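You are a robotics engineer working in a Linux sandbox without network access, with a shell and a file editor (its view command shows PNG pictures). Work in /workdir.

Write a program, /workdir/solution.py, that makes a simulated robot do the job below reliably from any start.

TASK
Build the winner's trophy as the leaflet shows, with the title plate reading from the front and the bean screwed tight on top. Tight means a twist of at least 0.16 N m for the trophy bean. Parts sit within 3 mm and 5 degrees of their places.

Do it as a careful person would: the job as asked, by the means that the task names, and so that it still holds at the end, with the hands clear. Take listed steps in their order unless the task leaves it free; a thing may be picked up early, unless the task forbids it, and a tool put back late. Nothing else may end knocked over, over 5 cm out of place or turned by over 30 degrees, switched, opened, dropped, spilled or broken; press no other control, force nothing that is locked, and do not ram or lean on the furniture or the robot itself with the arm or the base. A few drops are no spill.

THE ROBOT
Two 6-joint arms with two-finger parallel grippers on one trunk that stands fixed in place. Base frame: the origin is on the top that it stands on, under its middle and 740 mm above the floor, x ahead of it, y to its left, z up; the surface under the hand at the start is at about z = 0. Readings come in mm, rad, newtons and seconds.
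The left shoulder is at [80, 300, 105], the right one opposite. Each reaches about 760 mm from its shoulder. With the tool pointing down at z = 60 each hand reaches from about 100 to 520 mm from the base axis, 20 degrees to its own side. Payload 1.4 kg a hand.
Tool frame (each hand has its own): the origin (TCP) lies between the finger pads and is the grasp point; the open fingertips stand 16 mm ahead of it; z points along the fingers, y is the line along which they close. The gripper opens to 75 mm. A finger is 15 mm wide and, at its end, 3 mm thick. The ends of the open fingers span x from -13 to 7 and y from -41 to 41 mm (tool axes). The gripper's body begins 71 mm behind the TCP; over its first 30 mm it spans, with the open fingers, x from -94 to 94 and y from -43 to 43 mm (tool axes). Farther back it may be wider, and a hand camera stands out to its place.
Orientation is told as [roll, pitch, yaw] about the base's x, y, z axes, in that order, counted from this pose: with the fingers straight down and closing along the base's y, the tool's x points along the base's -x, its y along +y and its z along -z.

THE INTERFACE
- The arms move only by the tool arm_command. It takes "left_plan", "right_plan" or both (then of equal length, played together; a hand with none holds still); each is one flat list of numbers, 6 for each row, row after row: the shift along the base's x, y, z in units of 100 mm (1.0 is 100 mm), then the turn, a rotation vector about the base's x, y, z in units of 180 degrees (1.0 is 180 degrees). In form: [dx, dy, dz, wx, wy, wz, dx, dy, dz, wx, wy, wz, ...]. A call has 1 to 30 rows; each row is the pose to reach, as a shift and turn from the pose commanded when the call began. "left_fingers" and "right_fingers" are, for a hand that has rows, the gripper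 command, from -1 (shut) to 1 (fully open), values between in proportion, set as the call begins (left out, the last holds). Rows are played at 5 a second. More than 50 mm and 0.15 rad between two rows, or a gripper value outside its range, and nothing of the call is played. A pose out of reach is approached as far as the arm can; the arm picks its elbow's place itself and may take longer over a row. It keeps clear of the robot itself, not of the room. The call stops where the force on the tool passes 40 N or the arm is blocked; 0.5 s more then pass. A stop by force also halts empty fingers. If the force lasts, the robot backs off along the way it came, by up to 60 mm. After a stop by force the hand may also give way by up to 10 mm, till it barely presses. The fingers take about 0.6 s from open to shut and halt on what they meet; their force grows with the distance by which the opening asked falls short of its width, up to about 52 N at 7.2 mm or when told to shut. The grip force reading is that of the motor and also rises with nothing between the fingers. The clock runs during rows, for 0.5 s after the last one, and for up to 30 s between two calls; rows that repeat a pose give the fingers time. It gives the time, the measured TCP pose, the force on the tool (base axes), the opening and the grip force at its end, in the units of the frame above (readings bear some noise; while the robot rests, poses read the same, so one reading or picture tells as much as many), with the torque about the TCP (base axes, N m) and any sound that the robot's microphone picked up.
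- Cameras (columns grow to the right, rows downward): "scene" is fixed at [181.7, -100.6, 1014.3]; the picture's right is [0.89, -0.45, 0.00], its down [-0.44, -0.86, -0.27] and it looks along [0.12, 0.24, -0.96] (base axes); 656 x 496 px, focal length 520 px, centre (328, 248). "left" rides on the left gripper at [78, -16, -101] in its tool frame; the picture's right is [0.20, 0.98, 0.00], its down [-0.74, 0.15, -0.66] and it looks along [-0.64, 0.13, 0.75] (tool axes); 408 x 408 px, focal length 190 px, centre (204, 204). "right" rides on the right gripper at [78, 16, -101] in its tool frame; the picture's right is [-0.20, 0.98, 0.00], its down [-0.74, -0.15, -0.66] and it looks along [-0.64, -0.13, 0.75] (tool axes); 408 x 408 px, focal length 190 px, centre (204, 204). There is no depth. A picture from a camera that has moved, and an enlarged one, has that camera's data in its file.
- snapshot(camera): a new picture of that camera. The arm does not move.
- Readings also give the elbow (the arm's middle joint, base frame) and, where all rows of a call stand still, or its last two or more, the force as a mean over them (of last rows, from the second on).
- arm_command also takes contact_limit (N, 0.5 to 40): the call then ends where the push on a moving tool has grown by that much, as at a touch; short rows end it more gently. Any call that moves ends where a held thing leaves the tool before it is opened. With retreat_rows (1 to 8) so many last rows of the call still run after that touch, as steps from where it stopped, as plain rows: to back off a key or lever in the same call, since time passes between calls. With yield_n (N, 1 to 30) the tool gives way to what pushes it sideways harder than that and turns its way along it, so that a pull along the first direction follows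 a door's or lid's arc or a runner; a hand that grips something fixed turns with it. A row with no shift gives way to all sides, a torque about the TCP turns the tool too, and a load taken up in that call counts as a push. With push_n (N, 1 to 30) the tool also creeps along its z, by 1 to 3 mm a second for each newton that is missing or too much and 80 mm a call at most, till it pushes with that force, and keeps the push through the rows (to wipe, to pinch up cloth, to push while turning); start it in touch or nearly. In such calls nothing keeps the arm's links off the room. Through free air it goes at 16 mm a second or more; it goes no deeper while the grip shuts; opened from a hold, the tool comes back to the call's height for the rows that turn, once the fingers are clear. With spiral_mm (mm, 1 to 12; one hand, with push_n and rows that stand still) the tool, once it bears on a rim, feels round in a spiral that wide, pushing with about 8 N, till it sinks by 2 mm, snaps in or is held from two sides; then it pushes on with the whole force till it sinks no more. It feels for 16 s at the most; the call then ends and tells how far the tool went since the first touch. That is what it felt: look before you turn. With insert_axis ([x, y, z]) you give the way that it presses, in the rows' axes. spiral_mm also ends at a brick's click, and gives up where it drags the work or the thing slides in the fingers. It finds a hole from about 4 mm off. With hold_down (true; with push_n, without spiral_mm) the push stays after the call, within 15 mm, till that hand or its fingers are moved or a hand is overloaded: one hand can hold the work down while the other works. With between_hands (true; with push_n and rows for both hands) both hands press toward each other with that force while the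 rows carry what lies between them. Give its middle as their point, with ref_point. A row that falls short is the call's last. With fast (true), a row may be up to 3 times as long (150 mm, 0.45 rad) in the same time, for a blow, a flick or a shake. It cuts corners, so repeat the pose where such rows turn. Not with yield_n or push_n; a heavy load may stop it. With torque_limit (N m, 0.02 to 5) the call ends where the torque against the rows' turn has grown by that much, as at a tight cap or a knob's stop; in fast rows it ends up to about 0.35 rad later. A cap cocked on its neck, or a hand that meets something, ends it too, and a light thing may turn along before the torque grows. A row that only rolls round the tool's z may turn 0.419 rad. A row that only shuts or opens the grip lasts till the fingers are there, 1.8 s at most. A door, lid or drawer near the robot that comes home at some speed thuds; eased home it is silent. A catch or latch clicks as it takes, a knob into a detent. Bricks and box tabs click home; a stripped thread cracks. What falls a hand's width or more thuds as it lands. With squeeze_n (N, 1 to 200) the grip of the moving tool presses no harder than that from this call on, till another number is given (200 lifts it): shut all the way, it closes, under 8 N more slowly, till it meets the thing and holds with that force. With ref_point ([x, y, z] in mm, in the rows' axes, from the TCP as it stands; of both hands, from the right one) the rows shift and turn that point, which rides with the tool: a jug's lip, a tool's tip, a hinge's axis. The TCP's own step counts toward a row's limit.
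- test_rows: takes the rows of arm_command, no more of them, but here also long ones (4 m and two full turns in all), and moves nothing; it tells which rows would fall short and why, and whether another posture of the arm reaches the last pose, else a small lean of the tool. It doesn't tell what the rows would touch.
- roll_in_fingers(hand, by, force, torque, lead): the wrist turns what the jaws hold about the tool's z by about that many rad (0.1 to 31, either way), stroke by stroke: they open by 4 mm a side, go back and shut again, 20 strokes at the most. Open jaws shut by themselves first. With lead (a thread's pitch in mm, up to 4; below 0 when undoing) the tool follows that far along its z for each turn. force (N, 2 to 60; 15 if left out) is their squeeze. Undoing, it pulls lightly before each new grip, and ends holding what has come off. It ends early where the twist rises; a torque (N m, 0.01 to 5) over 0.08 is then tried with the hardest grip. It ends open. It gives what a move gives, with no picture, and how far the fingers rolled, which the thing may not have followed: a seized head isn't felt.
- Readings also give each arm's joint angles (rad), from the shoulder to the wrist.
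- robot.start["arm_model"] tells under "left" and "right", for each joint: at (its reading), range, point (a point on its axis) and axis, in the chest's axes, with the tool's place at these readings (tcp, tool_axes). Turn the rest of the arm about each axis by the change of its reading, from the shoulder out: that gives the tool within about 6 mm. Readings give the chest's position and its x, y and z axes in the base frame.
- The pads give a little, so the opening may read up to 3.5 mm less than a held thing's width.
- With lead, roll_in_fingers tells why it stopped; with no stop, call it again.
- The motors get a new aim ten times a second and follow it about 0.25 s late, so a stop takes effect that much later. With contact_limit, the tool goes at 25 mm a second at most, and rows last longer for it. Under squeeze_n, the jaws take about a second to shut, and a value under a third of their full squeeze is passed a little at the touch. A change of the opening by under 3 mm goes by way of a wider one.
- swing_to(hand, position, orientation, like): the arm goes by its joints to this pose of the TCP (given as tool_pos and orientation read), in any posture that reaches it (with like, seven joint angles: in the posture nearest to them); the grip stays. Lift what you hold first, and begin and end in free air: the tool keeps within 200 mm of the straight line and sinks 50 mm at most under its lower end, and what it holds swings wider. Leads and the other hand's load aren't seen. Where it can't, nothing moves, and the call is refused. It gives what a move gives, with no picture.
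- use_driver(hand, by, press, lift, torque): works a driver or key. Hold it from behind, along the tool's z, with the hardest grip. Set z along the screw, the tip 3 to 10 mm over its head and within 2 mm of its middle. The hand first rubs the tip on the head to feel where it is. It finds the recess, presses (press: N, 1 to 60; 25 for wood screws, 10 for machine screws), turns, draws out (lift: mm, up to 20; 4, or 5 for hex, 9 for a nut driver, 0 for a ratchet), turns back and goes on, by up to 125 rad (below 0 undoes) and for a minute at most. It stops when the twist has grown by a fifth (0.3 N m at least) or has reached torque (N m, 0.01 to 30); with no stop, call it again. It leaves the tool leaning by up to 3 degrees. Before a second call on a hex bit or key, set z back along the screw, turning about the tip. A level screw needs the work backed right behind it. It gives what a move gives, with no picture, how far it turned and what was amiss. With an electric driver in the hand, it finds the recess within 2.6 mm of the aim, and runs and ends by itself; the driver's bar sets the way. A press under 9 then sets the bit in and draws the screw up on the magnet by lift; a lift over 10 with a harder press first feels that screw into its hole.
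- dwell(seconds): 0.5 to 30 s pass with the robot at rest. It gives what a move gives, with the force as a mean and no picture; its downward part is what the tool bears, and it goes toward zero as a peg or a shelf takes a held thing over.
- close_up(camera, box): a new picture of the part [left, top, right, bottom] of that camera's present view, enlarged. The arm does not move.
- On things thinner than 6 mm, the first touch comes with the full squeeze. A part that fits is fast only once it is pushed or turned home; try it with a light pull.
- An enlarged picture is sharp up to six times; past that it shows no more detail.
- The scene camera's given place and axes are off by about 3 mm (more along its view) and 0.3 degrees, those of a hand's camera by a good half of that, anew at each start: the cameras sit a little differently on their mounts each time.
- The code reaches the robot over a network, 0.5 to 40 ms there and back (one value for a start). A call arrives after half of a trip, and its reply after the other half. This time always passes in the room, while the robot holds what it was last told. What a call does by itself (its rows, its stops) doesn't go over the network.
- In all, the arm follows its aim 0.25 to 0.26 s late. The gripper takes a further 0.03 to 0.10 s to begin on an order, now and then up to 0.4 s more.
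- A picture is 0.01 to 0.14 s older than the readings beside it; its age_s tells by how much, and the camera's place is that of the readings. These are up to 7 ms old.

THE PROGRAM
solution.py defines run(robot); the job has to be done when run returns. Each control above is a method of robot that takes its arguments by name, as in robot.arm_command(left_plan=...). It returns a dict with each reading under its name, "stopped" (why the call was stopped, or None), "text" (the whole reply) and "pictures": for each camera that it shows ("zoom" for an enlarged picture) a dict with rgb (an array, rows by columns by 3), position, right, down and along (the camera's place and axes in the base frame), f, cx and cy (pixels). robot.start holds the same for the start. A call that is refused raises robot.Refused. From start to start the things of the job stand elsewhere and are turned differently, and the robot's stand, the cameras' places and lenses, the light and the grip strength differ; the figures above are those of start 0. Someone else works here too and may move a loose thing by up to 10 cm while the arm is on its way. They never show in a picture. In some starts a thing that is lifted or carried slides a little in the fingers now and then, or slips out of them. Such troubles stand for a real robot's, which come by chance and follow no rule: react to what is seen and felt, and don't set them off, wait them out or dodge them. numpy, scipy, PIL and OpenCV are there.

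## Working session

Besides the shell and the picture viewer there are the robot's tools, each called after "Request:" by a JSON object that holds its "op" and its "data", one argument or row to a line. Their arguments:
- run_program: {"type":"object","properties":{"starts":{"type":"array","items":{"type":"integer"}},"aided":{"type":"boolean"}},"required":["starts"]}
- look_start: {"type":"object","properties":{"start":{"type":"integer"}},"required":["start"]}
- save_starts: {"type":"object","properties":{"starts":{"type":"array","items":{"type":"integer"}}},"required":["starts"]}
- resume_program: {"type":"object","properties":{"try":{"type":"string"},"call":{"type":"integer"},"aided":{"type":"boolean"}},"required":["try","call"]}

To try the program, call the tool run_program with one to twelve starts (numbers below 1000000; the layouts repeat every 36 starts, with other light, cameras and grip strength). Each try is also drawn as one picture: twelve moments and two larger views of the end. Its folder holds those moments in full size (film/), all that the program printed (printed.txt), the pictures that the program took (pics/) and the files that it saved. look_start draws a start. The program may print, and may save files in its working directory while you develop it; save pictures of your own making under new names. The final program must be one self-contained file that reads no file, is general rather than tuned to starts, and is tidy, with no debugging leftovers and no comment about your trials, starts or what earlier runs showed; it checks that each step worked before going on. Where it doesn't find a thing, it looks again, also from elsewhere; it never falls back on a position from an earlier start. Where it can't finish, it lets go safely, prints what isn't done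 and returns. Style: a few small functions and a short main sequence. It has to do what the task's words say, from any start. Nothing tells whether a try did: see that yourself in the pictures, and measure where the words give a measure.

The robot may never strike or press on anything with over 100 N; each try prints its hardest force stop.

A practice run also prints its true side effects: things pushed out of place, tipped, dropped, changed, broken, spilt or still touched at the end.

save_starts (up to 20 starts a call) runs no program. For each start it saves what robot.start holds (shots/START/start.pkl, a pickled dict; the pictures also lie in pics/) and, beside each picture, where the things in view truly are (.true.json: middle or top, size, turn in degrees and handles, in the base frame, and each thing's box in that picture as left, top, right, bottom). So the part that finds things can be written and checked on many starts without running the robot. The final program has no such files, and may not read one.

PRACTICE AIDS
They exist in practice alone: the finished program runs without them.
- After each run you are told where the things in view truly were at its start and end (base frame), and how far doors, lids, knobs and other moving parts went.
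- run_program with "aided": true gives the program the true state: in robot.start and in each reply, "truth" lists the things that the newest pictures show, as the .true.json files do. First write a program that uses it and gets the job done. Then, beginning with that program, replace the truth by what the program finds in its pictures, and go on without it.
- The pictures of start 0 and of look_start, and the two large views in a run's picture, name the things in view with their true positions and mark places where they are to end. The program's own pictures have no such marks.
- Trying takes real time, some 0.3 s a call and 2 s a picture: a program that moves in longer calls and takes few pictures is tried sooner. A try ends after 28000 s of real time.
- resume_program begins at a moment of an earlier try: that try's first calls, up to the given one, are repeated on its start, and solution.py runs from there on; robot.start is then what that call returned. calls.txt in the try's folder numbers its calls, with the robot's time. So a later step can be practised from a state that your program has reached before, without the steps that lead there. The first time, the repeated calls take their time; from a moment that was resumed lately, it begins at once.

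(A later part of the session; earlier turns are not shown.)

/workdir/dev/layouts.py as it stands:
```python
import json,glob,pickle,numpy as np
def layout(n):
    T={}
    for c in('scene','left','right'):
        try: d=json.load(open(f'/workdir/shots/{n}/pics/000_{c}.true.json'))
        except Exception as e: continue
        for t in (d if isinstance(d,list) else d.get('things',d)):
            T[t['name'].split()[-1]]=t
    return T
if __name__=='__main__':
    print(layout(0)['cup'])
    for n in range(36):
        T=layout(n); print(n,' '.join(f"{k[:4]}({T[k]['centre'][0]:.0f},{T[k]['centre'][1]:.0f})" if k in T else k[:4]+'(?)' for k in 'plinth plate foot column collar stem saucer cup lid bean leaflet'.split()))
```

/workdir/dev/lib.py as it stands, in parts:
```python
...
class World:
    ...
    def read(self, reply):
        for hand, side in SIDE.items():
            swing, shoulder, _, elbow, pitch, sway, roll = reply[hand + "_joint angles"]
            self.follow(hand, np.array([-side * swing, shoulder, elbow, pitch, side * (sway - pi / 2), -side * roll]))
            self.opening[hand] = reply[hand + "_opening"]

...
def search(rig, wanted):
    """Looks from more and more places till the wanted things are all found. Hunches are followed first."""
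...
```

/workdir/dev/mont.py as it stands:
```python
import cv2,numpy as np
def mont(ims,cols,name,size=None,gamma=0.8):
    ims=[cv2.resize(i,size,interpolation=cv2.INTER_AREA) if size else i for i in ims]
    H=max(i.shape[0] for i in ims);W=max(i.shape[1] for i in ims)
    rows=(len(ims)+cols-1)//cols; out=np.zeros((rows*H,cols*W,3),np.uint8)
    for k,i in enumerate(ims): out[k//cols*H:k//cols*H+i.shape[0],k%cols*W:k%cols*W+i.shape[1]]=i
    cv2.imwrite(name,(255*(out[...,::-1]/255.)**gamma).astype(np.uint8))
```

```bash
cd /workdir && ls runs/035_start141 runs/035_start141/* | head -60 && cat dev/lg.py && grep -v "   fit" runs/035_start141/notes.txt 2>/dev/null | tail -40; cat dev/dry.py
```

```text
runs/035_start141/calls.txt
runs/035_start141/film.png
runs/035_start141/log.pkl
runs/035_start141/notes.txt
runs/035_start141/printed.txt
runs/035_start141/solution.py
runs/035_start141/state_survey_62.pkl

runs/035_start141:
calls.txt
film
film.png
log.pkl
notes.txt
pics
printed.txt
solution.py
state_survey_62.pkl

runs/035_start141/film:
00_0s.png
01_0s.png
02_6s.png
03_18s.png
04_23s.png
05_29s.png
06_34s.png
07_42s.png
08_50s.png
09_62s.png
10_67s.png
11_67s.png

runs/035_start141/pics:
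000_left.json
000_left.png
000_right.json
000_right.png
000_scene.json
000_scene.png
001_scene.json
001_scene.png
002_zoom.json
002_zoom.png
003_zoom.json
003_zoom.png
004_zoom.json
004_zoom.png
005_zoom.json
005_zoom.png
006_zoom.json
006_zoom.png
007_zoom.json
007_zoom.png
008_zoom.json
008_zoom.png
009_zoom.json
009_zoom.png
011_zoom.json
011_zoom.png
import pickle,sys,numpy as np,glob; sys.path.insert(0,'/workdir/dev')
G={}; exec(compile(open('/workdir/dev/lib.py').read(),'/workdir/dev/lib.py','exec'),G); globals().update({k:v for k,v in G.items() if not k.startswith('__')})
np.set_printoptions(precision=2,suppress=True,linewidth=170)
def log(s,r='*'): return pickle.load(open(sorted(glob.glob(f'/workdir/runs/{r}_start{s}/log.pkl'))[-1],'rb'))
def mot(r,h):
    s=SIDE[h]; a=r[h+'_joint angles']; return np.array([-s*a[0],a[1],a[3],a[4],s*(a[5]-pi/2),-s*a[6]])
def show(s,a,b):
    for e in log(s)['log'][a-1:b]:
        r=e['r']; h=next((h for h in SIDE if h+'_plan' in e['args'] and e['control']=='arm_command'),None)
        if h: T=tool_reading(r,h); print(e['n'],'t %.1f'%r['time'],h,len(e['args'][h+'_plan'])//6,'rows',T[:3,3],'hd %.0f tilt %.0f'%(heading_of(T)*57.3,tilt_of(T)*57.3),mot(r,h),'open %.1f'%r[h+'_opening'],[(k,v) for k,v in r.items() if 'reach' in k or k in('heard','stopped') and v])
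        else: print(e['n'],e['control'],e['args'].get('camera'))
if __name__=='__main__': show(*map(int,sys.argv[1:4]))
[16] tried bean 0.71 0.42 94 s0.5|
[16] ROUND scene ['bean', 'collar', 'column', 'cup', 'lid', 'plinth', 'rest', 'saucer', 'stem'] | hunches {'leaflet': [657.0, -104.0]} | column(2) collar(2) stem(2) saucer(0) cup(3/0) lid(1) bean(2/0) rest(3/-0) plinth(1/-0)
[23] tried leaflet 0.92 0.85 5 s1.0|
[24] tried plinth 0.87 0.94 4 s1.5|
[25] tried cup 0.92 0.87 177 s0.7|
[26] tried rest 0.98 0.83 20 s1.0|
[27] tried collar 0.96 0.62 0 s0.8|
[28] tried column 0.89 0.94 0 s1.0|
[29] tried saucer 0.88 0.91 0 s1.0| cup 0.80 0.21 -150 s1.0|
[30] tried foot 0.97 0.92 0 s1.0|
[31] tried bean 0.95 0.87 144 s1.0|
[32] tried 
[33] tried lid 0.97 0.92 0 s1.0|
[34] tried 
[34] ROUND left ['bean', 'column', 'foot', 'leaflet', 'lid', 'plinth', 'rest', 'saucer'] | hunches {} | foot(1) column(3) collar(4) stem(3) saucer(2) cup(4/0) lid(3) bean(3/170) rest(4/-0) leaflet(78/10) plinth(3/0)
[37] tried leaflet 0.98 0.46 -10 s0.5|
[38] tried saucer 0.91 0.86 0 s1.0|
[39] tried plinth 0.90 0.95 -5 s1.5|
[40] tried 
[41] tried lid 0.98 0.78 0 s1.0|
[42] tried rest 0.84 0.00 10 s0.5| plinth 0.82 0.00 96 s0.5| cup 0.73 0.00 -83 s0.8| saucer 0.71 0.00 0 s0.6|
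[43] tried 
[44] tried rest 0.98 0.78 17 s1.0|
[45] tried stem 0.97 0.96 0 s1.0|
[46] tried cup 0.96 0.68 171 s0.8|
[47] tried bean 0.96 0.78 157 s1.0|
[48] tried cup 0.95 0.67 114 s0.8|
[49] tried lid 0.71 0.00 0 s0.5| rest 0.65 0.00 23 s1.0| collar 0.57 0.00 0 s0.6|
[50] tried rest 0.47 0.00 -0 s0.5|
[51] tried bean 0.66 0.00 8 s1.0|
[51] ROUND right ['bean', 'lid', 'plinth', 'rest', 'saucer', 'stem'] | hunches {} | foot(4) column(4) collar(5) stem(5) saucer(3) cup(4/0) lid(3) bean(3/-176) rest(4/-0) leaflet(79/10) plinth(4/-0)
[61] SURVEYED foot(3) column(4) collar(4) stem(4) saucer(2) cup(4/0) lid(2) bean(3/-176) rest(3/-0) leaflet(71/9) plinth(4/-0) wall 172
[62] SAVED survey 58.9
[62] TROUBLE plate no hand can take the plate <plate 458 99 26 y-73 t0>
[66] TROUBLE plate no hand can take the plate <plate 458 99 26 y-73 t0>
[66] TROUBLE plate no hand can take the plate <plate 458 99 26 y-73 t0>
[66] TROUBLE plate no hand can take the plate <plate 458 99 26 y-73 t0>
[66] TROUBLE plate no hand can take the plate <plate 458 99 26 y-73 t0>
[66] TROUBLE plate no hand can take the plate <plate 458 99 26 y-73 t0>
[66] TROUBLE plate no hand can take the plate <plate 458 99 26 y-73 t0>
"""kinematic dry run of solution.py's steps: python dev/dry.py N [N ...]"""
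import sys,pickle,time,os,glob,traceback; sys.path.insert(0,'/workdir/dev')
import numpy as np
from layouts import layout
np.set_printoptions(precision=2,suppress=True,linewidth=170)
G={}; exec(compile(open('/workdir/dev/lib.py').read(),'/workdir/dev/lib.py','exec'),G); globals().update({k:v for k,v in G.items() if not k.startswith('__')})
VERB=os.environ.get('V'); EV=[]
G.update(note=lambda *a: print(*a) if VERB else None,force=lambda *a:0,TRUTH={},brief=lambda n:'',print=lambda *a: EV.append('P:'+str(a[0])),DEBUG=False)
def fit(view,name,needed=.6):
    return .9 if len(outline(view,name)[0])>=12 else 0.
G['fit']=fit
G['handle_votes']=lambda v: 10.*(np.arange(360)==round(G['turn_in_place'](v.world,'cup')*57.296)%360)
class Dry:
    class Refused(Exception): pass
    def __init__(s,n):
        s.start=pickle.load(open(f'/workdir/shots/{n}/start.pkl','rb')); s.r={k:v for k,v in s.start.items() if k!='pictures'}; s.t=0; s.pics=0; s.turn=0; s.calls=0; s.worst=(99,)
    def arm_command(s,**k):
        h='left' if 'left_plan' in k else 'right'; rig=s.rig; w=rig.world; rows=np.reshape(k[h+'_plan'],(-1,6)); assert len(rows)<=30; s.t+=len(rows)*.2+.5; s.calls+=1
        old=s.r[h+'_joint angles']; q=rig.drives[h].aim+rig.drives[h].lead*BACKLASH; d=SIDE[h]; s.r[h+'_joint angles']=[-d*q[0],q[1],0,q[2],q[3],d*q[4]+pi/2,-d*q[5]]
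        if h+'_fingers' in k:
            o=(k[h+'_fingers']+1)*37.5
            if o==0:
                n=min((n for n in GRIPS if n in w.tree),key=lambda n:norm(carry(w.frame(n),(0,0,GRIPS[n][1]+8))-w.frame(h)[:3,3])); o=GRIPS[n][0]-1
            s.r[h+'_opening']=o
        s.r['stopped']=None
        if 'torque_limit' in k:
            s.turn+=1
            if s.turn>1: s.r['stopped']='torque'; s.r[h+'_joint angles']=old
        return dict(s.r)
    def test_rows(s,**k): return {}
    def snapshot(s,camera): s.pics+=1; return dict(pictures={camera:s.start['pictures'][camera]})
    def close_up(s,camera,box):
        p=s.start['pictures'][camera]; k=p['rgb'].shape[1]/(box[2]-box[0]); s.pics+=1
        return dict(pictures={'zoom':dict(p,f=p['f']*k,cx=(p['cx']-box[0])*k,cy=(p['cy']-box[1])*k)})
def put_truth(w,T,sp=spread((1,1,.1),(.1,.1,1))):
    for n,t in T.items():
        yaw=radians(t['yaw']+(90 if n in('plinth','plate','rest','leaflet') else 0)); F=pose([*t['centre'][:2],8 if n=='plate' else 0],yaw*Z)
        w.put(n,None,F@pose(-10*X) if n=='cup' else F,sp); w.found.add(n)
    if 'rest' in T: w.put('plate','rest',pose(8*Z),spread((.3,.7,.2),(.1,1,.2)))
CUR=['']
def logged(fn,text):
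    f=G[fn]
    def g(*a,**k):
        t=text(*a,**k)
        if t: EV.append(t)
        return f(*a,**k)
    G[fn]=g
logged('stand_down',lambda rig,h,n:'relay:'+n); logged('best_stroke',lambda w,a:'cupturn%.0f'%(a*57.3))
logged('lower',lambda rig,h,n,yaw,way:way[-1][0]-SEAT[n]>12 and 'high:%s/%.0f'%(n,way[-1][0]-SEAT[n]))
_p=Rig.play
def play(s,hand,way,*a,**k):
    w=s.world
    if not k.get('touching') and not a and sys._getframe(1).f_code.co_name=='travel':
        sp=Space(w,hand,floor=0); m=min(sp.room(j) for x,y in zip([w.joints[hand],*way],way) for j in in_steps(hand,x,y))
        if m<6:
            j=min((j for x,y in zip([w.joints[hand],*way],way) for j in in_steps(hand,x,y)),key=sp.room); fr=w.links(hand,j); hb=hand_bodies(hand,fr[6],sp.opening); L=link_bodies(fr)
            c={n:clearance(hb+L[1:],w.bodies([n])) for n in w.things() if w.parent(n)!=hand}; c['self']=clearance(hb,L[:2])-7; c['other']=clearance(hb+L[1:],sp.other)-14
            EV.append('tight:%s/%.0f(%s,%s,start %.0f end %.0f)'%(CUR[0],m,min(c,key=c.get),sys._getframe(2).f_code.co_name,sp.room(w.joints[hand]),sp.room(way[-1])))
    return _p(s,hand,way,*a,**k)
Rig.play=play
def setup(n):
    r=Dry(n); rig=r.rig=Rig(r); w=rig.world; put_truth(w,layout(n))
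    w.found.add('leaflet')
    for h in SIDE: rise(rig,h)
    return r,rig
if __name__=='__main__':
  for n in map(int,sys.argv[1:]):
    t0=time.time(); EV.clear(); r,rig=setup(n); w=rig.world
    for name in ['plate']+ORDER+['bean']:
        CUR[0]=name
        try:
            if name not in w.tree: raise Trouble('unknown')
            build_in(rig,name)
        except Exception as e:
            tb=traceback.extract_tb(e.__traceback__); EV.append('FAIL:%s:%s@%s'%(name,e,'>'.join(f.name for f in tb[1:5])))
            if VERB: traceback.print_exc()
            w.put(name,'plinth',inv(w.frame('plinth'))@over(w,name,SEAT[name],FINAL_YAW.get(name,0)),spread(1,1))
            for h in SIDE: rig.play(h,[rest_posture(h)])
    print(n,'sim %.0fs calls %d pics %d cpu %.0fs'%(r.t,r.calls,r.pics,time.time()-t0),' '.join(dict.fromkeys(EV)),flush=True)
```

View /workdir/runs/035_start141/film.png

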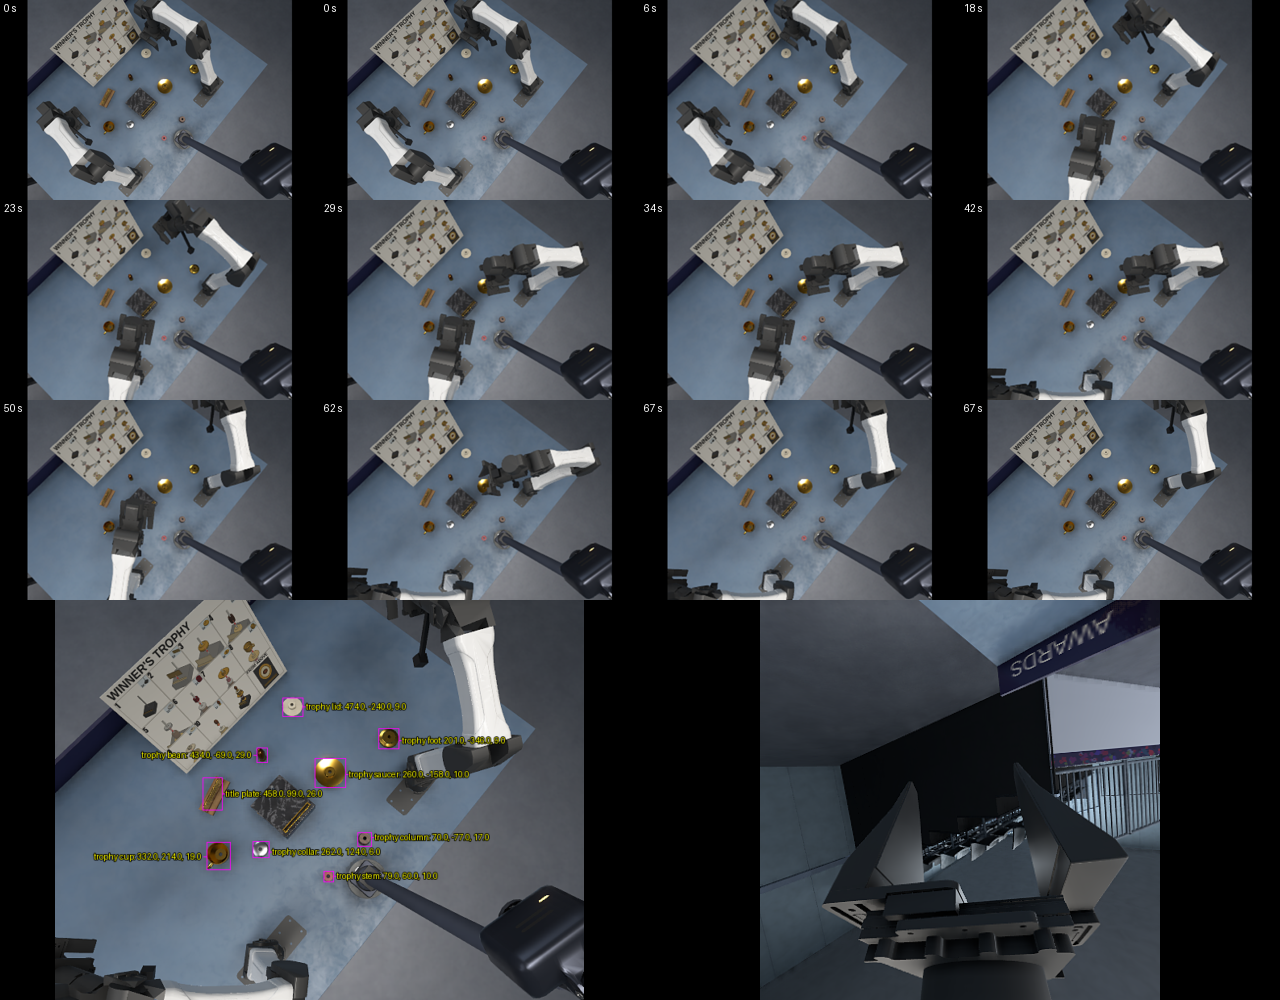

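```bash
cd /workdir && grep -o "SURVEYED.*" runs/03[145]_start*/notes.txt | sed -E 's/.*start([0-9]+).*(leaflet\([^)]*\)).*/\1 \2/' | grep leaflet | tr '\n' ' '; echo; grep -n "leaflet" runs/035_start141/notes.txt | grep fit; cat dev/shots.py; python dev/shots.py 035_start141 20 40 3 23 37
```

```text
108 leaflet(9/-3) 109 leaflet(3/1) 110 leaflet(33/5) 111 leaflet(1/-0) 112 leaflet(46/1) 113 leaflet(14/5) 114 leaflet(7/0) 115 leaflet(1/1) 116 leaflet(14/4) 117 leaflet(2/0) 118 leaflet(4/2) 119 leaflet(7/1) 120 leaflet(25/3) 121 leaflet(16/4) 122 leaflet(3/1) 123 leaflet(17/-5) 124 leaflet(7/-0) 125 leaflet(3/2) 126 leaflet(15/-2) 127 leaflet(19/-5) 128 leaflet(8/0) 129 leaflet(4/1) 130 leaflet(6/0) 131 leaflet(6/-2) 132 leaflet(19/2) 133 leaflet(18/3) 134 leaflet(7/0) 135 leaflet(7/0) 136 leaflet(3/-1) 137 leaflet(4/-2) 139 leaflet(8/-3) 140 leaflet(2/0) 141 leaflet(71/9) 142 leaflet(13/-1) 143 leaflet(9/1) 
29:[23]    fit left leaflet share 0.85 side 6.8 depth -19.8 (d 650 f 325)
import sys,pickle,cv2,numpy as np; sys.path.insert(0,'/workdir/dev')
from mont import mont
D=pickle.load(open(f'/workdir/runs/{sys.argv[1]}/log.pkl','rb')); lo,hi=int(sys.argv[2]),int(sys.argv[3]); cols=int(sys.argv[4]) if len(sys.argv)>4 else 4; sz=1440//cols
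only=[int(a) for a in sys.argv[5:]]
ims=[]
for n,j in D['shots']:
    if lo<=n<=hi and (not only or n in only):
        im=cv2.imdecode(j,1)[...,::-1].copy(); im=cv2.resize(im,(sz,sz*im.shape[0]//im.shape[1]),interpolation=cv2.INTER_AREA); cv2.putText(im,str(n),(4,18),0,.6,(255,255,0),2); ims.append(im)
print(len(ims)); mont(ims[:cols*cols],cols,'/workdir/tmp/a.png',gamma=.7)
1
```

View /workdir/tmp/a.png

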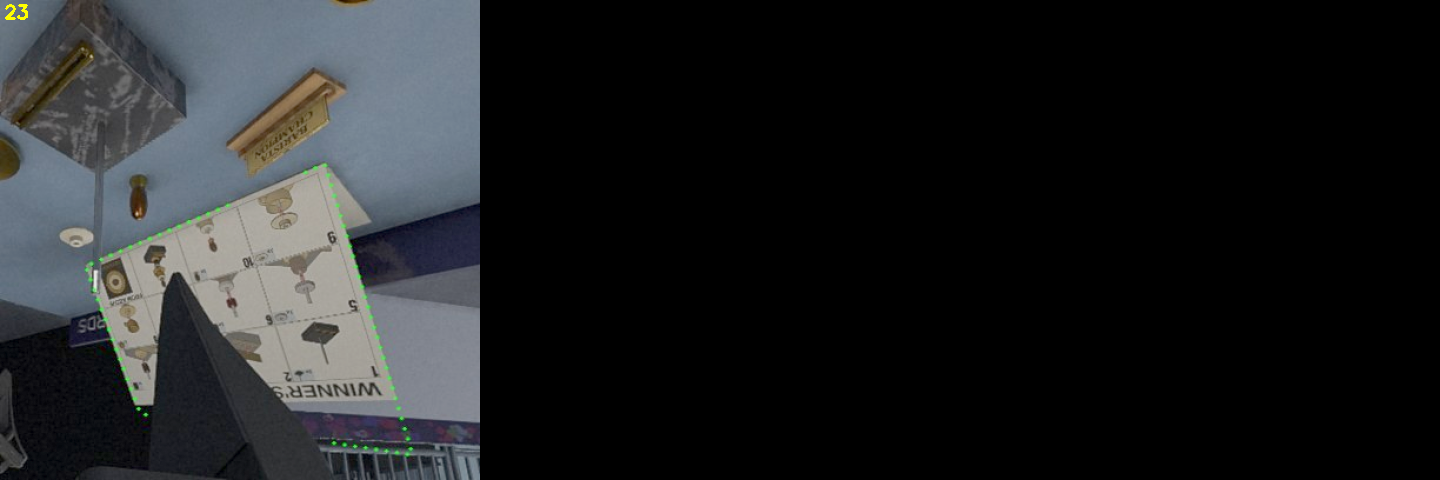

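```bash
cd /workdir && for d in runs/03[145]_start*; do echo -n "${d##*start}: "; python - $d <<'E'
import sys,re
L=open(sys.argv[1]+'/notes.txt').read().split('\n'); out=[]; tr=''
for l in L:
    if 'SURVEYED' in l: break
    m=re.search(r'tried (leaflet \S+ \S+ \S+ s\S+?)\|',l)
    if m: tr+=m.group(1)[8:]+';'
    if 'ROUND' in l:
        cam=l.split()[2]; got="'leaflet'" in l.split('|')[0]; e=re.search(r'leaflet\((.*?)\)',l); h=re.search(r"'leaflet': \[(.*?)\]",l)
        if tr or got: out.append('%s[%s]%s'%(cam[0],tr,e.group(1) if got and e else ''))
        tr=''
print(' '.join(out))
E
done
```

```text
108: s[0.98 0.71 10 s0.5;0.93 0.26 -0 s0.5;] l[1.00 1.00 11 s0.5;0.99 1.00 9 s0.5;] s[0.98 0.59 10 s1.0;]3/1 s[0.59 0.17 23 s0.5;0.98 0.55 10 s1.0;]5/1 l[1.00 0.90 9 s0.5;] r[0.97 0.97 9 s1.0;]1/1 l[0.98 0.91 9 s1.0;]9/-3
109: s[0.84 1.00 4 s0.5;0.91 0.46 -11 s0.5;0.96 0.29 -10 s0.5;0.95 0.33 -6 s0.5;] l[0.87 0.52 6 s1.0;] r[0.94 0.90 4 s0.5;] s[0.96 0.60 5 s1.0;]4/1
110: s[0.99 1.00 1 s1.0;0.76 0.03 -30 s0.5;]4/0 l[0.92 0.72 6 s1.0;]33/5 r[0.99 1.00 1 s0.5;]
111: s[0.99 1.00 0 s0.5;] l[0.95 0.88 1 s1.0;]22/3 r[0.97 1.00 1 s0.5;0.95 1.00 1 s0.5;] s[0.98 1.00 -0 s1.0;]1/-0
112: s[0.99 1.00 3 s1.0;]10/0 l[0.91 0.89 -3 s1.0;]18/4 r[0.94 0.86 6 s1.0;]43/1
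113: s[0.49 0.15 7 s0.8;0.99 1.00 -2 s1.0;]8/-0 l[0.96 0.95 -7 s1.0;]18/5 r[0.93 0.84 0 s0.5;0.75 0.10 16 s0.5;]
114: s[0.99 0.42 -2 s0.5;0.99 1.00 -3 s0.5;] l[0.99 0.84 -7 s0.5;] r[0.89 0.65 -0 s1.0;]9/2 s[0.99 1.00 -2 s1.0;0.74 0.03 27 s0.5;0.56 0.26 10 s0.5;]8/0
115: s[0.98 1.00 0 s1.0;0.68 0.11 24 s0.5;]2/-0 l[0.94 0.84 -0 s1.0;]24/0 r[0.99 1.00 1 s1.0;]2/1
116: s[0.99 1.00 -6 s0.5;] l[0.92 0.93 -11 s1.0;]13/4 r[0.85 0.79 -10 s0.5;]
117: s[0.99 1.00 11 s1.0;0.66 0.13 -18 s0.5;]5/0 l[0.99 0.94 15 s0.5;0.93 1.00 12 s0.5;] r[0.96 0.85 12 s1.0;]17/-5 s[0.99 1.00 11 s1.0;]2/0
118: s[0.99 1.00 -0 s0.5;0.49 0.01 5 s0.5;0.62 0.39 -28 s0.5;1.00 1.00 -0 s0.5;] l[0.97 1.00 1 s0.5;0.89 0.44 11 s0.5;] r[0.96 0.94 -0 s1.0;]5/2
119: s[0.81 1.00 -2 s1.0;]4/0 l[0.89 0.73 -5 s1.0;]6/-3 r[0.96 0.99 -3 s0.5;0.76 0.30 37 s0.5;] s[0.98 1.00 -2 s1.0;]7/0 s[0.99 1.00 -1 s1.0;]7/0 s[0.99 1.00 -2 s1.0;]7/0 s[0.99 1.00 -2 s1.0;]7/0 s[0.99 1.00 -2 s1.0;]7/0 s[0.99 1.00 -2 s1.0;]7/0 l[0.90 1.00 -3 s1.0;]12/-1 r[0.92 0.96 -3 s0.5;] l[0.91 0.87 -3 s0.5;] r[0.98 0.72 -1 s1.0;]6/1 r[0.99 1.00 -2 s0.5;] l[0.92 0.99 -2 s0.5;]
120: s[0.99 1.00 -3 s0.5;0.99 1.00 -3 s0.5;] l[0.98 0.91 -3 s0.5;] r[0.94 0.90 2 s1.0;]25/3 l[0.61 0.19 -37 s0.5;]
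121: s[0.99 0.99 -1 s0.5;0.70 0.18 -13 s0.5;0.99 1.00 -2 s0.5;0.88 0.30 -1 s0.5;] l[0.99 0.72 -2 s0.5;] r[0.90 0.73 3 s1.0;]16/4
122: s[0.96 0.99 -4 s1.0;]6/1 l[0.99 0.97 -3 s0.5;] r[0.96 0.93 -2 s1.0;]4/1
123: s[0.99 1.00 5 s1.0;]7/1 l[0.96 0.89 2 s1.0;]14/-3 r[0.95 0.82 6 s1.0;]17/-5
124: s[1.00 0.99 6 s0.5;0.99 1.00 6 s0.5;] l[0.95 0.97 3 s0.5;] r[0.95 0.83 6 s1.0;]7/0
125: s[0.99 1.00 -2 s0.5;0.98 1.00 -5 s0.5;] l[0.91 0.78 -11 s0.5;0.90 0.49 25 s0.5;] r[0.81 1.00 -2 s1.0;]4/2
126: s[0.80 0.34 -18 s0.5;0.82 1.00 -6 s0.5;0.77 0.14 32 s0.5;0.81 0.54 -11 s0.5;] l[0.91 0.97 -5 s1.0;]11/-2 r[0.99 1.00 -3 s0.5;]
127: s[0.99 1.00 -4 s1.0;]4/0 l[0.99 0.96 -8 s0.5;0.99 1.00 -3 s0.5;] r[0.96 0.82 -3 s1.0;]19/-5
128: s[0.97 1.00 -1 s0.5;] l[0.93 1.00 -1 s1.0;]3/-1 r[0.98 0.90 7 s0.5;] s[0.96 1.00 -1 s1.0;]8/0
129: s[0.97 0.99 1 s0.5;] l[0.91 1.00 -6 s0.5;0.97 1.00 1 s0.5;0.97 1.00 1 s0.5;] r[0.96 0.65 -2 s0.8;] s[0.97 1.00 1 s1.0;]4/-0 s[0.97 1.00 1 s1.0;0.64 0.02 1 s0.5;]4/-0 l[0.79 1.00 1 s1.0;]7/-1 r[0.97 0.99 2 s0.5;0.98 1.00 2 s0.5;] l[0.96 1.00 -0 s1.0;0.67 0.08 -7 s0.5;]9/-1 r[0.97 0.99 3 s1.0;]3/1
130: s[0.99 0.99 0 s0.5;0.89 0.11 -31 s0.5;0.98 1.00 1 s0.5;0.69 0.21 -13 s0.5;] l[0.98 0.89 -5 s0.5;] r[0.95 0.93 1 s1.0;]8/2 s[0.99 1.00 -1 s1.0;]6/0
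131: s[0.98 0.90 6 s0.5;0.99 0.88 6 s0.5;] l[1.00 1.00 5 s0.5;] r[0.96 0.99 6 s1.0;0.60 0.05 37 s0.5;]18/2 s[0.86 0.99 7 s1.0;]12/-2 l[0.99 1.00 7 s0.5;] r[0.53 0.19 7 s0.5;0.94 0.97 7 s1.0;0.60 0.13 37 s0.5;]13/2 l[0.97 0.89 6 s1.0;]7/-2 r[0.99 1.00 7 s0.5;] l[0.98 0.96 6 s0.5;] l[0.99 0.96 7 s0.5;] r[0.97 1.00 7 s0.5;0.87 0.26 -12 s0.5;] s[0.86 0.99 4 s1.0;]7/-2 l[0.90 0.56 -12 s0.5;] r[0.61 0.22 14 s0.5;0.70 0.04 23 s0.5;] l[0.99 1.00 7 s0.5;] r[0.85 0.79 -7 s0.5;]
132: s[0.99 1.00 6 s1.0;]5/-0 l[0.91 0.92 3 s1.0;]21/2 r[0.99 1.00 8 s0.5;]
133: s[0.98 1.00 8 s0.5;] l[0.99 0.84 9 s0.5;0.99 1.00 9 s0.5;] r[0.93 0.91 11 s1.0;]18/3
134: s[0.92 0.99 -5 s1.0;]8/-0 l[0.99 1.00 -3 s0.5;] r[0.98 0.95 -3 s0.5;]
135: s[0.97 0.98 -2 s0.5;] l[0.92 1.00 -1 s1.0;0.85 1.00 -0 s0.5;]13/-1 r[0.99 0.52 -4 s0.5;] s[0.97 0.99 -2 s1.0;]7/0
136: s[0.98 0.58 0 s0.5;0.51 0.19 -37 s0.5;] l[0.92 0.76 2 s1.0;]17/5 r[0.98 0.79 0 s1.0;]23/-6 s[0.98 1.00 0 s1.0;]1/0 l[0.96 0.94 -1 s1.0;]3/-1 r[0.97 1.00 -0 s1.0;]5/1 l[0.95 0.93 -1 s1.0;0.69 0.01 18 s0.5;]3/-1
137: s[0.99 1.00 4 s0.5;0.98 1.00 1 s0.5;] l[0.98 0.92 6 s0.5;0.94 0.92 5 s0.5;0.92 0.89 2 s0.5;] r[0.93 0.97 8 s1.0;]24/4 s[0.99 1.00 4 s1.0;]3/-0 l[0.98 0.93 3 s0.5;0.84 0.29 17 s0.5;] r[0.97 0.98 4 s1.0;]12/2 l[0.99 0.96 2 s1.0;]4/-2
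138: s[0.99 1.00 9 s1.0;0.86 0.35 0 s0.5;] l[0.99 1.00 9 s0.5;] r[0.94 0.79 5 s1.0;] s[0.99 1.00 9 s1.0;]
139: s[0.99 1.00 1 s1.0;]9/1 l[0.94 0.83 1 s1.0;]4/-3 r[0.99 0.99 0 s1.0;]5/2 s[0.99 1.00 1 s1.0;]2/1 s[0.99 1.00 1 s1.0;0.59 0.21 16 s0.5;]2/1 l[0.97 0.94 0 s1.0;]7/-3
140: s[0.99 0.95 5 s1.0;]3/0 l[0.89 0.83 11 s1.0;]51/8 r[0.98 0.95 12 s1.0;]1/2 s[0.98 0.90 5 s1.0;]2/0
141: s[0.99 1.00 -0 s0.5;] l[0.92 0.85 5 s1.0;]78/10 r[0.98 0.46 -10 s0.5;]
142: s[0.97 1.00 10 s0.5;] l[0.88 0.96 14 s1.0;]16/-1 r[0.99 1.00 10 s0.5;]
143: s[1.00 0.97 5 s0.5;0.73 0.08 -25 s0.5;] l[0.99 0.91 5 s1.0;]13/-3 r[0.96 0.85 0 s1.0;]8/1
```

```bash
cd /workdir && for d in runs/03[145]_start*; do python - $d <<'E'
import sys,re
sys.path.insert(0,'dev')
from layouts import layout
n=int(sys.argv[1].split('start')[1]); T=layout(n%36).get('leaflet')
L=open(sys.argv[1]+'/notes.txt').read().split('\n'); out=[]; tr=''
for l in L:
    if 'SURVEYED' in l: break
    m=re.search(r'tried (leaflet \S+ \S+ \S+ s\S+?)\|',l)
    if m: tr+=m.group(1)[8:]+';'
    if 'ROUND' in l:
        cam=l.split()[2]; h=re.search(r"'leaflet': \[(.*?)\]",l)
        if h and tr and T:
            x,y=map(float,h.group(1).split(',')); out.append('%s[%s] %.0f %.0f (yaw %.0f)'%(cam[0],tr,x-T['centre'][0],y-T['centre'][1],T['yaw']+90))
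        tr=''
if out: print(n,' '.join(out))
E
done
```

```text
108 s[0.98 0.71 10 s0.5;0.93 0.26 -0 s0.5;] 8 -3 (yaw 9) l[1.00 1.00 11 s0.5;0.99 1.00 9 s0.5;] -15 18 (yaw 9)
109 s[0.84 1.00 4 s0.5;0.91 0.46 -11 s0.5;0.96 0.29 -10 s0.5;0.95 0.33 -6 s0.5;] 7 6 (yaw 4) l[0.87 0.52 6 s1.0;] 7 6 (yaw 4) r[0.94 0.90 4 s0.5;] 3 1 (yaw 4)
111 s[0.99 1.00 0 s0.5;] 9 -4 (yaw 0)
114 s[0.99 0.42 -2 s0.5;0.99 1.00 -3 s0.5;] 9 1 (yaw -2) l[0.99 0.84 -7 s0.5;] 9 1 (yaw -2)
116 s[0.99 1.00 -6 s0.5;] -2 -1 (yaw -6)
118 s[0.99 1.00 -0 s0.5;0.49 0.01 5 s0.5;0.62 0.39 -28 s0.5;1.00 1.00 -0 s0.5;] -1 -4 (yaw -1) l[0.97 1.00 1 s0.5;0.89 0.44 11 s0.5;] -1 -4 (yaw -1)
120 s[0.99 1.00 -3 s0.5;0.99 1.00 -3 s0.5;] 10 3 (yaw -3) l[0.98 0.91 -3 s0.5;] 10 3 (yaw -3)
121 s[0.99 0.99 -1 s0.5;0.70 0.18 -13 s0.5;0.99 1.00 -2 s0.5;0.88 0.30 -1 s0.5;] 4 2 (yaw -1) l[0.99 0.72 -2 s0.5;] 4 2 (yaw -1)
124 s[1.00 0.99 6 s0.5;0.99 1.00 6 s0.5;] -3 -1 (yaw 6) l[0.95 0.97 3 s0.5;] -3 -1 (yaw 6)
125 s[0.99 1.00 -2 s0.5;0.98 1.00 -5 s0.5;] -10 -4 (yaw -3) l[0.91 0.78 -11 s0.5;0.90 0.49 25 s0.5;] -10 -4 (yaw -3)
126 s[0.80 0.34 -18 s0.5;0.82 1.00 -6 s0.5;0.77 0.14 32 s0.5;0.81 0.54 -11 s0.5;] 5 3 (yaw -6)
128 s[0.97 1.00 -1 s0.5;] -2 11 (yaw -1)
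129 s[0.97 0.99 1 s0.5;] 19 -1 (yaw 2) l[0.91 1.00 -6 s0.5;0.97 1.00 1 s0.5;0.97 1.00 1 s0.5;] 12 -13 (yaw 2) r[0.96 0.65 -2 s0.8;] 12 -13 (yaw 2)
130 s[0.99 0.99 0 s0.5;0.89 0.11 -31 s0.5;0.98 1.00 1 s0.5;0.69 0.21 -13 s0.5;] 0 -4 (yaw -1) l[0.98 0.89 -5 s0.5;] 0 -4 (yaw -1)
131 s[0.98 0.90 6 s0.5;0.99 0.88 6 s0.5;] -7 52 (yaw 7) l[1.00 1.00 5 s0.5;] -54 58 (yaw 7)
133 s[0.98 1.00 8 s0.5;] 6 0 (yaw 9) l[0.99 0.84 9 s0.5;0.99 1.00 9 s0.5;] 2 -5 (yaw 9)
135 s[0.97 0.98 -2 s0.5;] 5 14 (yaw -2)
136 s[0.98 0.58 0 s0.5;0.51 0.19 -37 s0.5;] 4 10 (yaw 0)
137 s[0.99 1.00 4 s0.5;0.98 1.00 1 s0.5;] 6 2 (yaw 4) l[0.98 0.92 6 s0.5;0.94 0.92 5 s0.5;0.92 0.89 2 s0.5;] 6 2 (yaw 4)
141 s[0.99 1.00 -0 s0.5;] -1 0 (yaw 0)
142 s[0.97 1.00 10 s0.5;] -3 8 (yaw 10)
143 s[1.00 0.97 5 s0.5;0.73 0.08 -25 s0.5;] 5 0 (yaw 5)
```

```bash
cd /workdir && grep -n -B12 -A25 "STOPPED stopped in row 8" runs/035_start142/notes.txt | cut -c1-200; grep -n -B14 -A22 "askew" runs/035_start138/notes.txt | grep -v "   fit" | cut -c1-200
```

```text
244-[236] seat [ 0.14 -0.75  1.25] [-1.4  0.4  3.3]
245-[240]    fit left plinth share 0.97 side 1.2 depth -0.4 (d 219 f 555)
246-[240]    fit left collar share 0.80 side 0.6 depth -0.1 (d 190 f 555)
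247-[240]    fit left stem share 0.95 side 0.4 depth 0.1 (d 187 f 555)
248-[240] inspect stem left 1 [ 0.1   0.11 -0.36] <stem 303 0 116 y-124 t0>
249-[240] DONE stem wall 585
250-[241] SAVED stem 325.8
251-[243] !! every row is in reach 
252-[245]    fit right saucer share 0.79 side 0.4 depth -0.2 (d 179 f 559)
253-[247]    fit right saucer share 0.83 side 0.3 depth -0.3 (d 149 f 543)
254-[250] closed saucer 27.0 [ 0.39 -0.85 -0.46] [ 0.05 -0.02  0.43] [ 0.53 -0.23  1.91]
255-[252] ===== saucer right tilt 35 ends 0.0 heading 52
256:[254] STOPPED stopped in row 8 (right hand): the held thing left the tool; the commanded pose is now the measured one
257-[254] !! heard thud
258-[254] TROUBLE saucer the right arm was stopped: stopped in row 8 (right hand): the held thing left the tool; the commanded pose is now the measured one <saucer 256 -145 10 y174 t0>
259-[256] search ['saucer'] saucer right [ 0.88 -0.13  1.84  1.09 -0.05  0.04]
260-[259] tried saucer 0.95 0.93 0 s1.0|
261-[259]    fit right saucer share 0.94 side 0.5 depth -0.1 (d 233 f 498)
262-[260] tried 
263-[261] tried bean 0.94 0.71 115 s1.0|
264-[261]    fit right bean share 0.70 side 0.0 depth 0.0 (d 293 f 995)
265-[262] tried rest 0.98 0.55 16 s1.0|
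266-[262]    fit right rest share 0.72 side 0.0 depth 0.0 (d 448 f 826)
267-[263] tried rest 0.67 0.00 -92 s0.5| bean 0.61 0.00 96 s0.7|
268-[264] tried bean 0.74 0.00 132 s1.0|
269-[264] ROUND right ['bean', 'rest', 'saucer'] | hunches {} | saucer(7) cup(9/-1) lid(7) bean(6/179) rest(5/-1) leaflet(13/-1) plinth(6/-0)
270-[266] !! every row is in reach 
271-[268]    fit right saucer share 0.84 side 1.0 depth -0.3 (d 182 f 567)
272-[270]    fit right saucer share 0.86 side 1.0 depth -0.4 (d 148 f 543)
273-[273] closed saucer 26.6 [ 0.04 -0.43 -0.9 ] [-0.03  0.07 -0.03] [ 0.41 -0.51  1.38]
274-[275] ===== saucer right tilt 35 ends 0.0 heading 52
275-[278]    fit left plinth share 0.95 side 0.6 depth 0.0 (d 356 f 853)
276-[278]    fit left saucer share 0.95 side 1.5 depth -0.3 (d 247 f 853)
277-[279]    fit right plinth share 0.95 side 0.4 depth 0.0 (d 313 f 555)
278-[279]    fit right saucer share 0.92 side 0.8 depth -0.9 (d 141 f 555)
279-[279] seen {'saucer', 'plinth'} [-1.01  1.   19.62] sd [0.29 0.29 0.31] in hand [0.09 0.07 1.54 0.47 0.18 0.33]
280-[282]    fit left plinth share 0.93 side 0.8 depth -0.1 (d 355 f 903)
281-[282]    fit left saucer share 0.93 side 0.8 depth 0.1 (d 250 f 903)
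105-[87] seen {'plate', 'plinth'} [ 0.02  0.8  -9.78] sd [0.31 0.43 0.38] in hand [-0.3   0.07  2.16  0.43  0.33 -0.14]
108-[91] inspect plate left 1 [-0.03 -1.31  1.82] <plate 241 250 60 y-89 t0>
111-[92] inspect plate right 1 [-0.03 -1.31  1.82] <plate 241 250 60 y-89 t0>
114-[94] inspect plate right 2 [0.14 0.48 7.08] <plate 241 250 60 y-89 t0>
115:[94] TROUBLE plate the plate sits askew <plate 241 250 60 y-89 t0>
116-[98] !! every row is in reach 
119-[105] closed plate 2.2 [-0.04  0.96 -1.2 ] [-0.26  0.34 -0.08] [-0.23 -0.41  2.  ]
120-[107] ===== plate left tilt 10 ends 0.0 heading -90
125-[111] seen {'plate', 'plinth'} [-0.85 -3.48 22.22] sd [0.51 0.68 0.62] in hand [-0.2  -1.47  1.27  6.12  0.17  0.11]
130-[115] seen {'plate', 'plinth'} [0.39 0.74 5.78] sd [0.22 0.37 0.3 ] in hand [-0.16 -1.64  1.08  6.13  0.18  0.13]
131-[116] at -4 [ 0.13  0.78 -2.3 ] [-0.1  0.8  1.5]
132-[117] pushed [ 0.41  0.72 -8.02] [-0.6  0.9  5.9]
137-[119] seen {'plate', 'plinth'} [ 0.37  0.3  -8.57] sd [0.27 0.53 0.3 ] in hand [-0.08 -2.07  0.53  6.    0.21  0.03]
```

```bash
cd /workdir && sed -n 100,116p runs/035_start138/notes.txt | cut -c1-170; python dev/shots.py 035_start138 86 95 3
```

```text
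[85] pushed [ 0.9   0.98 -9.09] [-0.8 -0.7  7.4]
[86]    fit right plinth share 0.89 side 0.3 depth -0.0 (d 399 f 1035)
[86]    fit right plate share 0.87 side 1.0 depth 0.2 (d 343 f 1035)
[87]    fit left plinth share 0.90 side 0.5 depth -0.0 (d 180 f 439)
[87]    fit left plate share 0.97 side 0.2 depth -0.0 (d 138 f 439)
[87] seen {'plate', 'plinth'} [ 0.02  0.8  -9.78] sd [0.31 0.43 0.38] in hand [-0.3   0.07  2.16  0.43  0.33 -0.14]
[91]    fit left plinth share 0.86 side 0.6 depth -0.1 (d 240 f 588)
[91]    fit left plate share 0.72 side 0.9 depth -8.6 (d 197 f 588)
[91] inspect plate left 1 [-0.03 -1.31  1.82] <plate 241 250 60 y-89 t0>
[92]    fit right plinth share 0.93 side 0.1 depth 0.1 (d 398 f 995)
[92]    fit right plate share 0.54 side 0.0 depth 0.0 (d 341 f 995)
[92] inspect plate right 1 [-0.03 -1.31  1.82] <plate 241 250 60 y-89 t0>
[94]    fit right plinth share 0.81 side 2.6 depth -0.2 (d 383 f 924)
[94]    fit right plate share 0.74 side 5.4 depth -1.2 (d 338 f 924)
[94] inspect plate right 2 [0.14 0.48 7.08] <plate 241 250 60 y-89 t0>
[94] TROUBLE plate the plate sits askew <plate 241 250 60 y-89 t0>
[98] !! every row is in reach 
5
```

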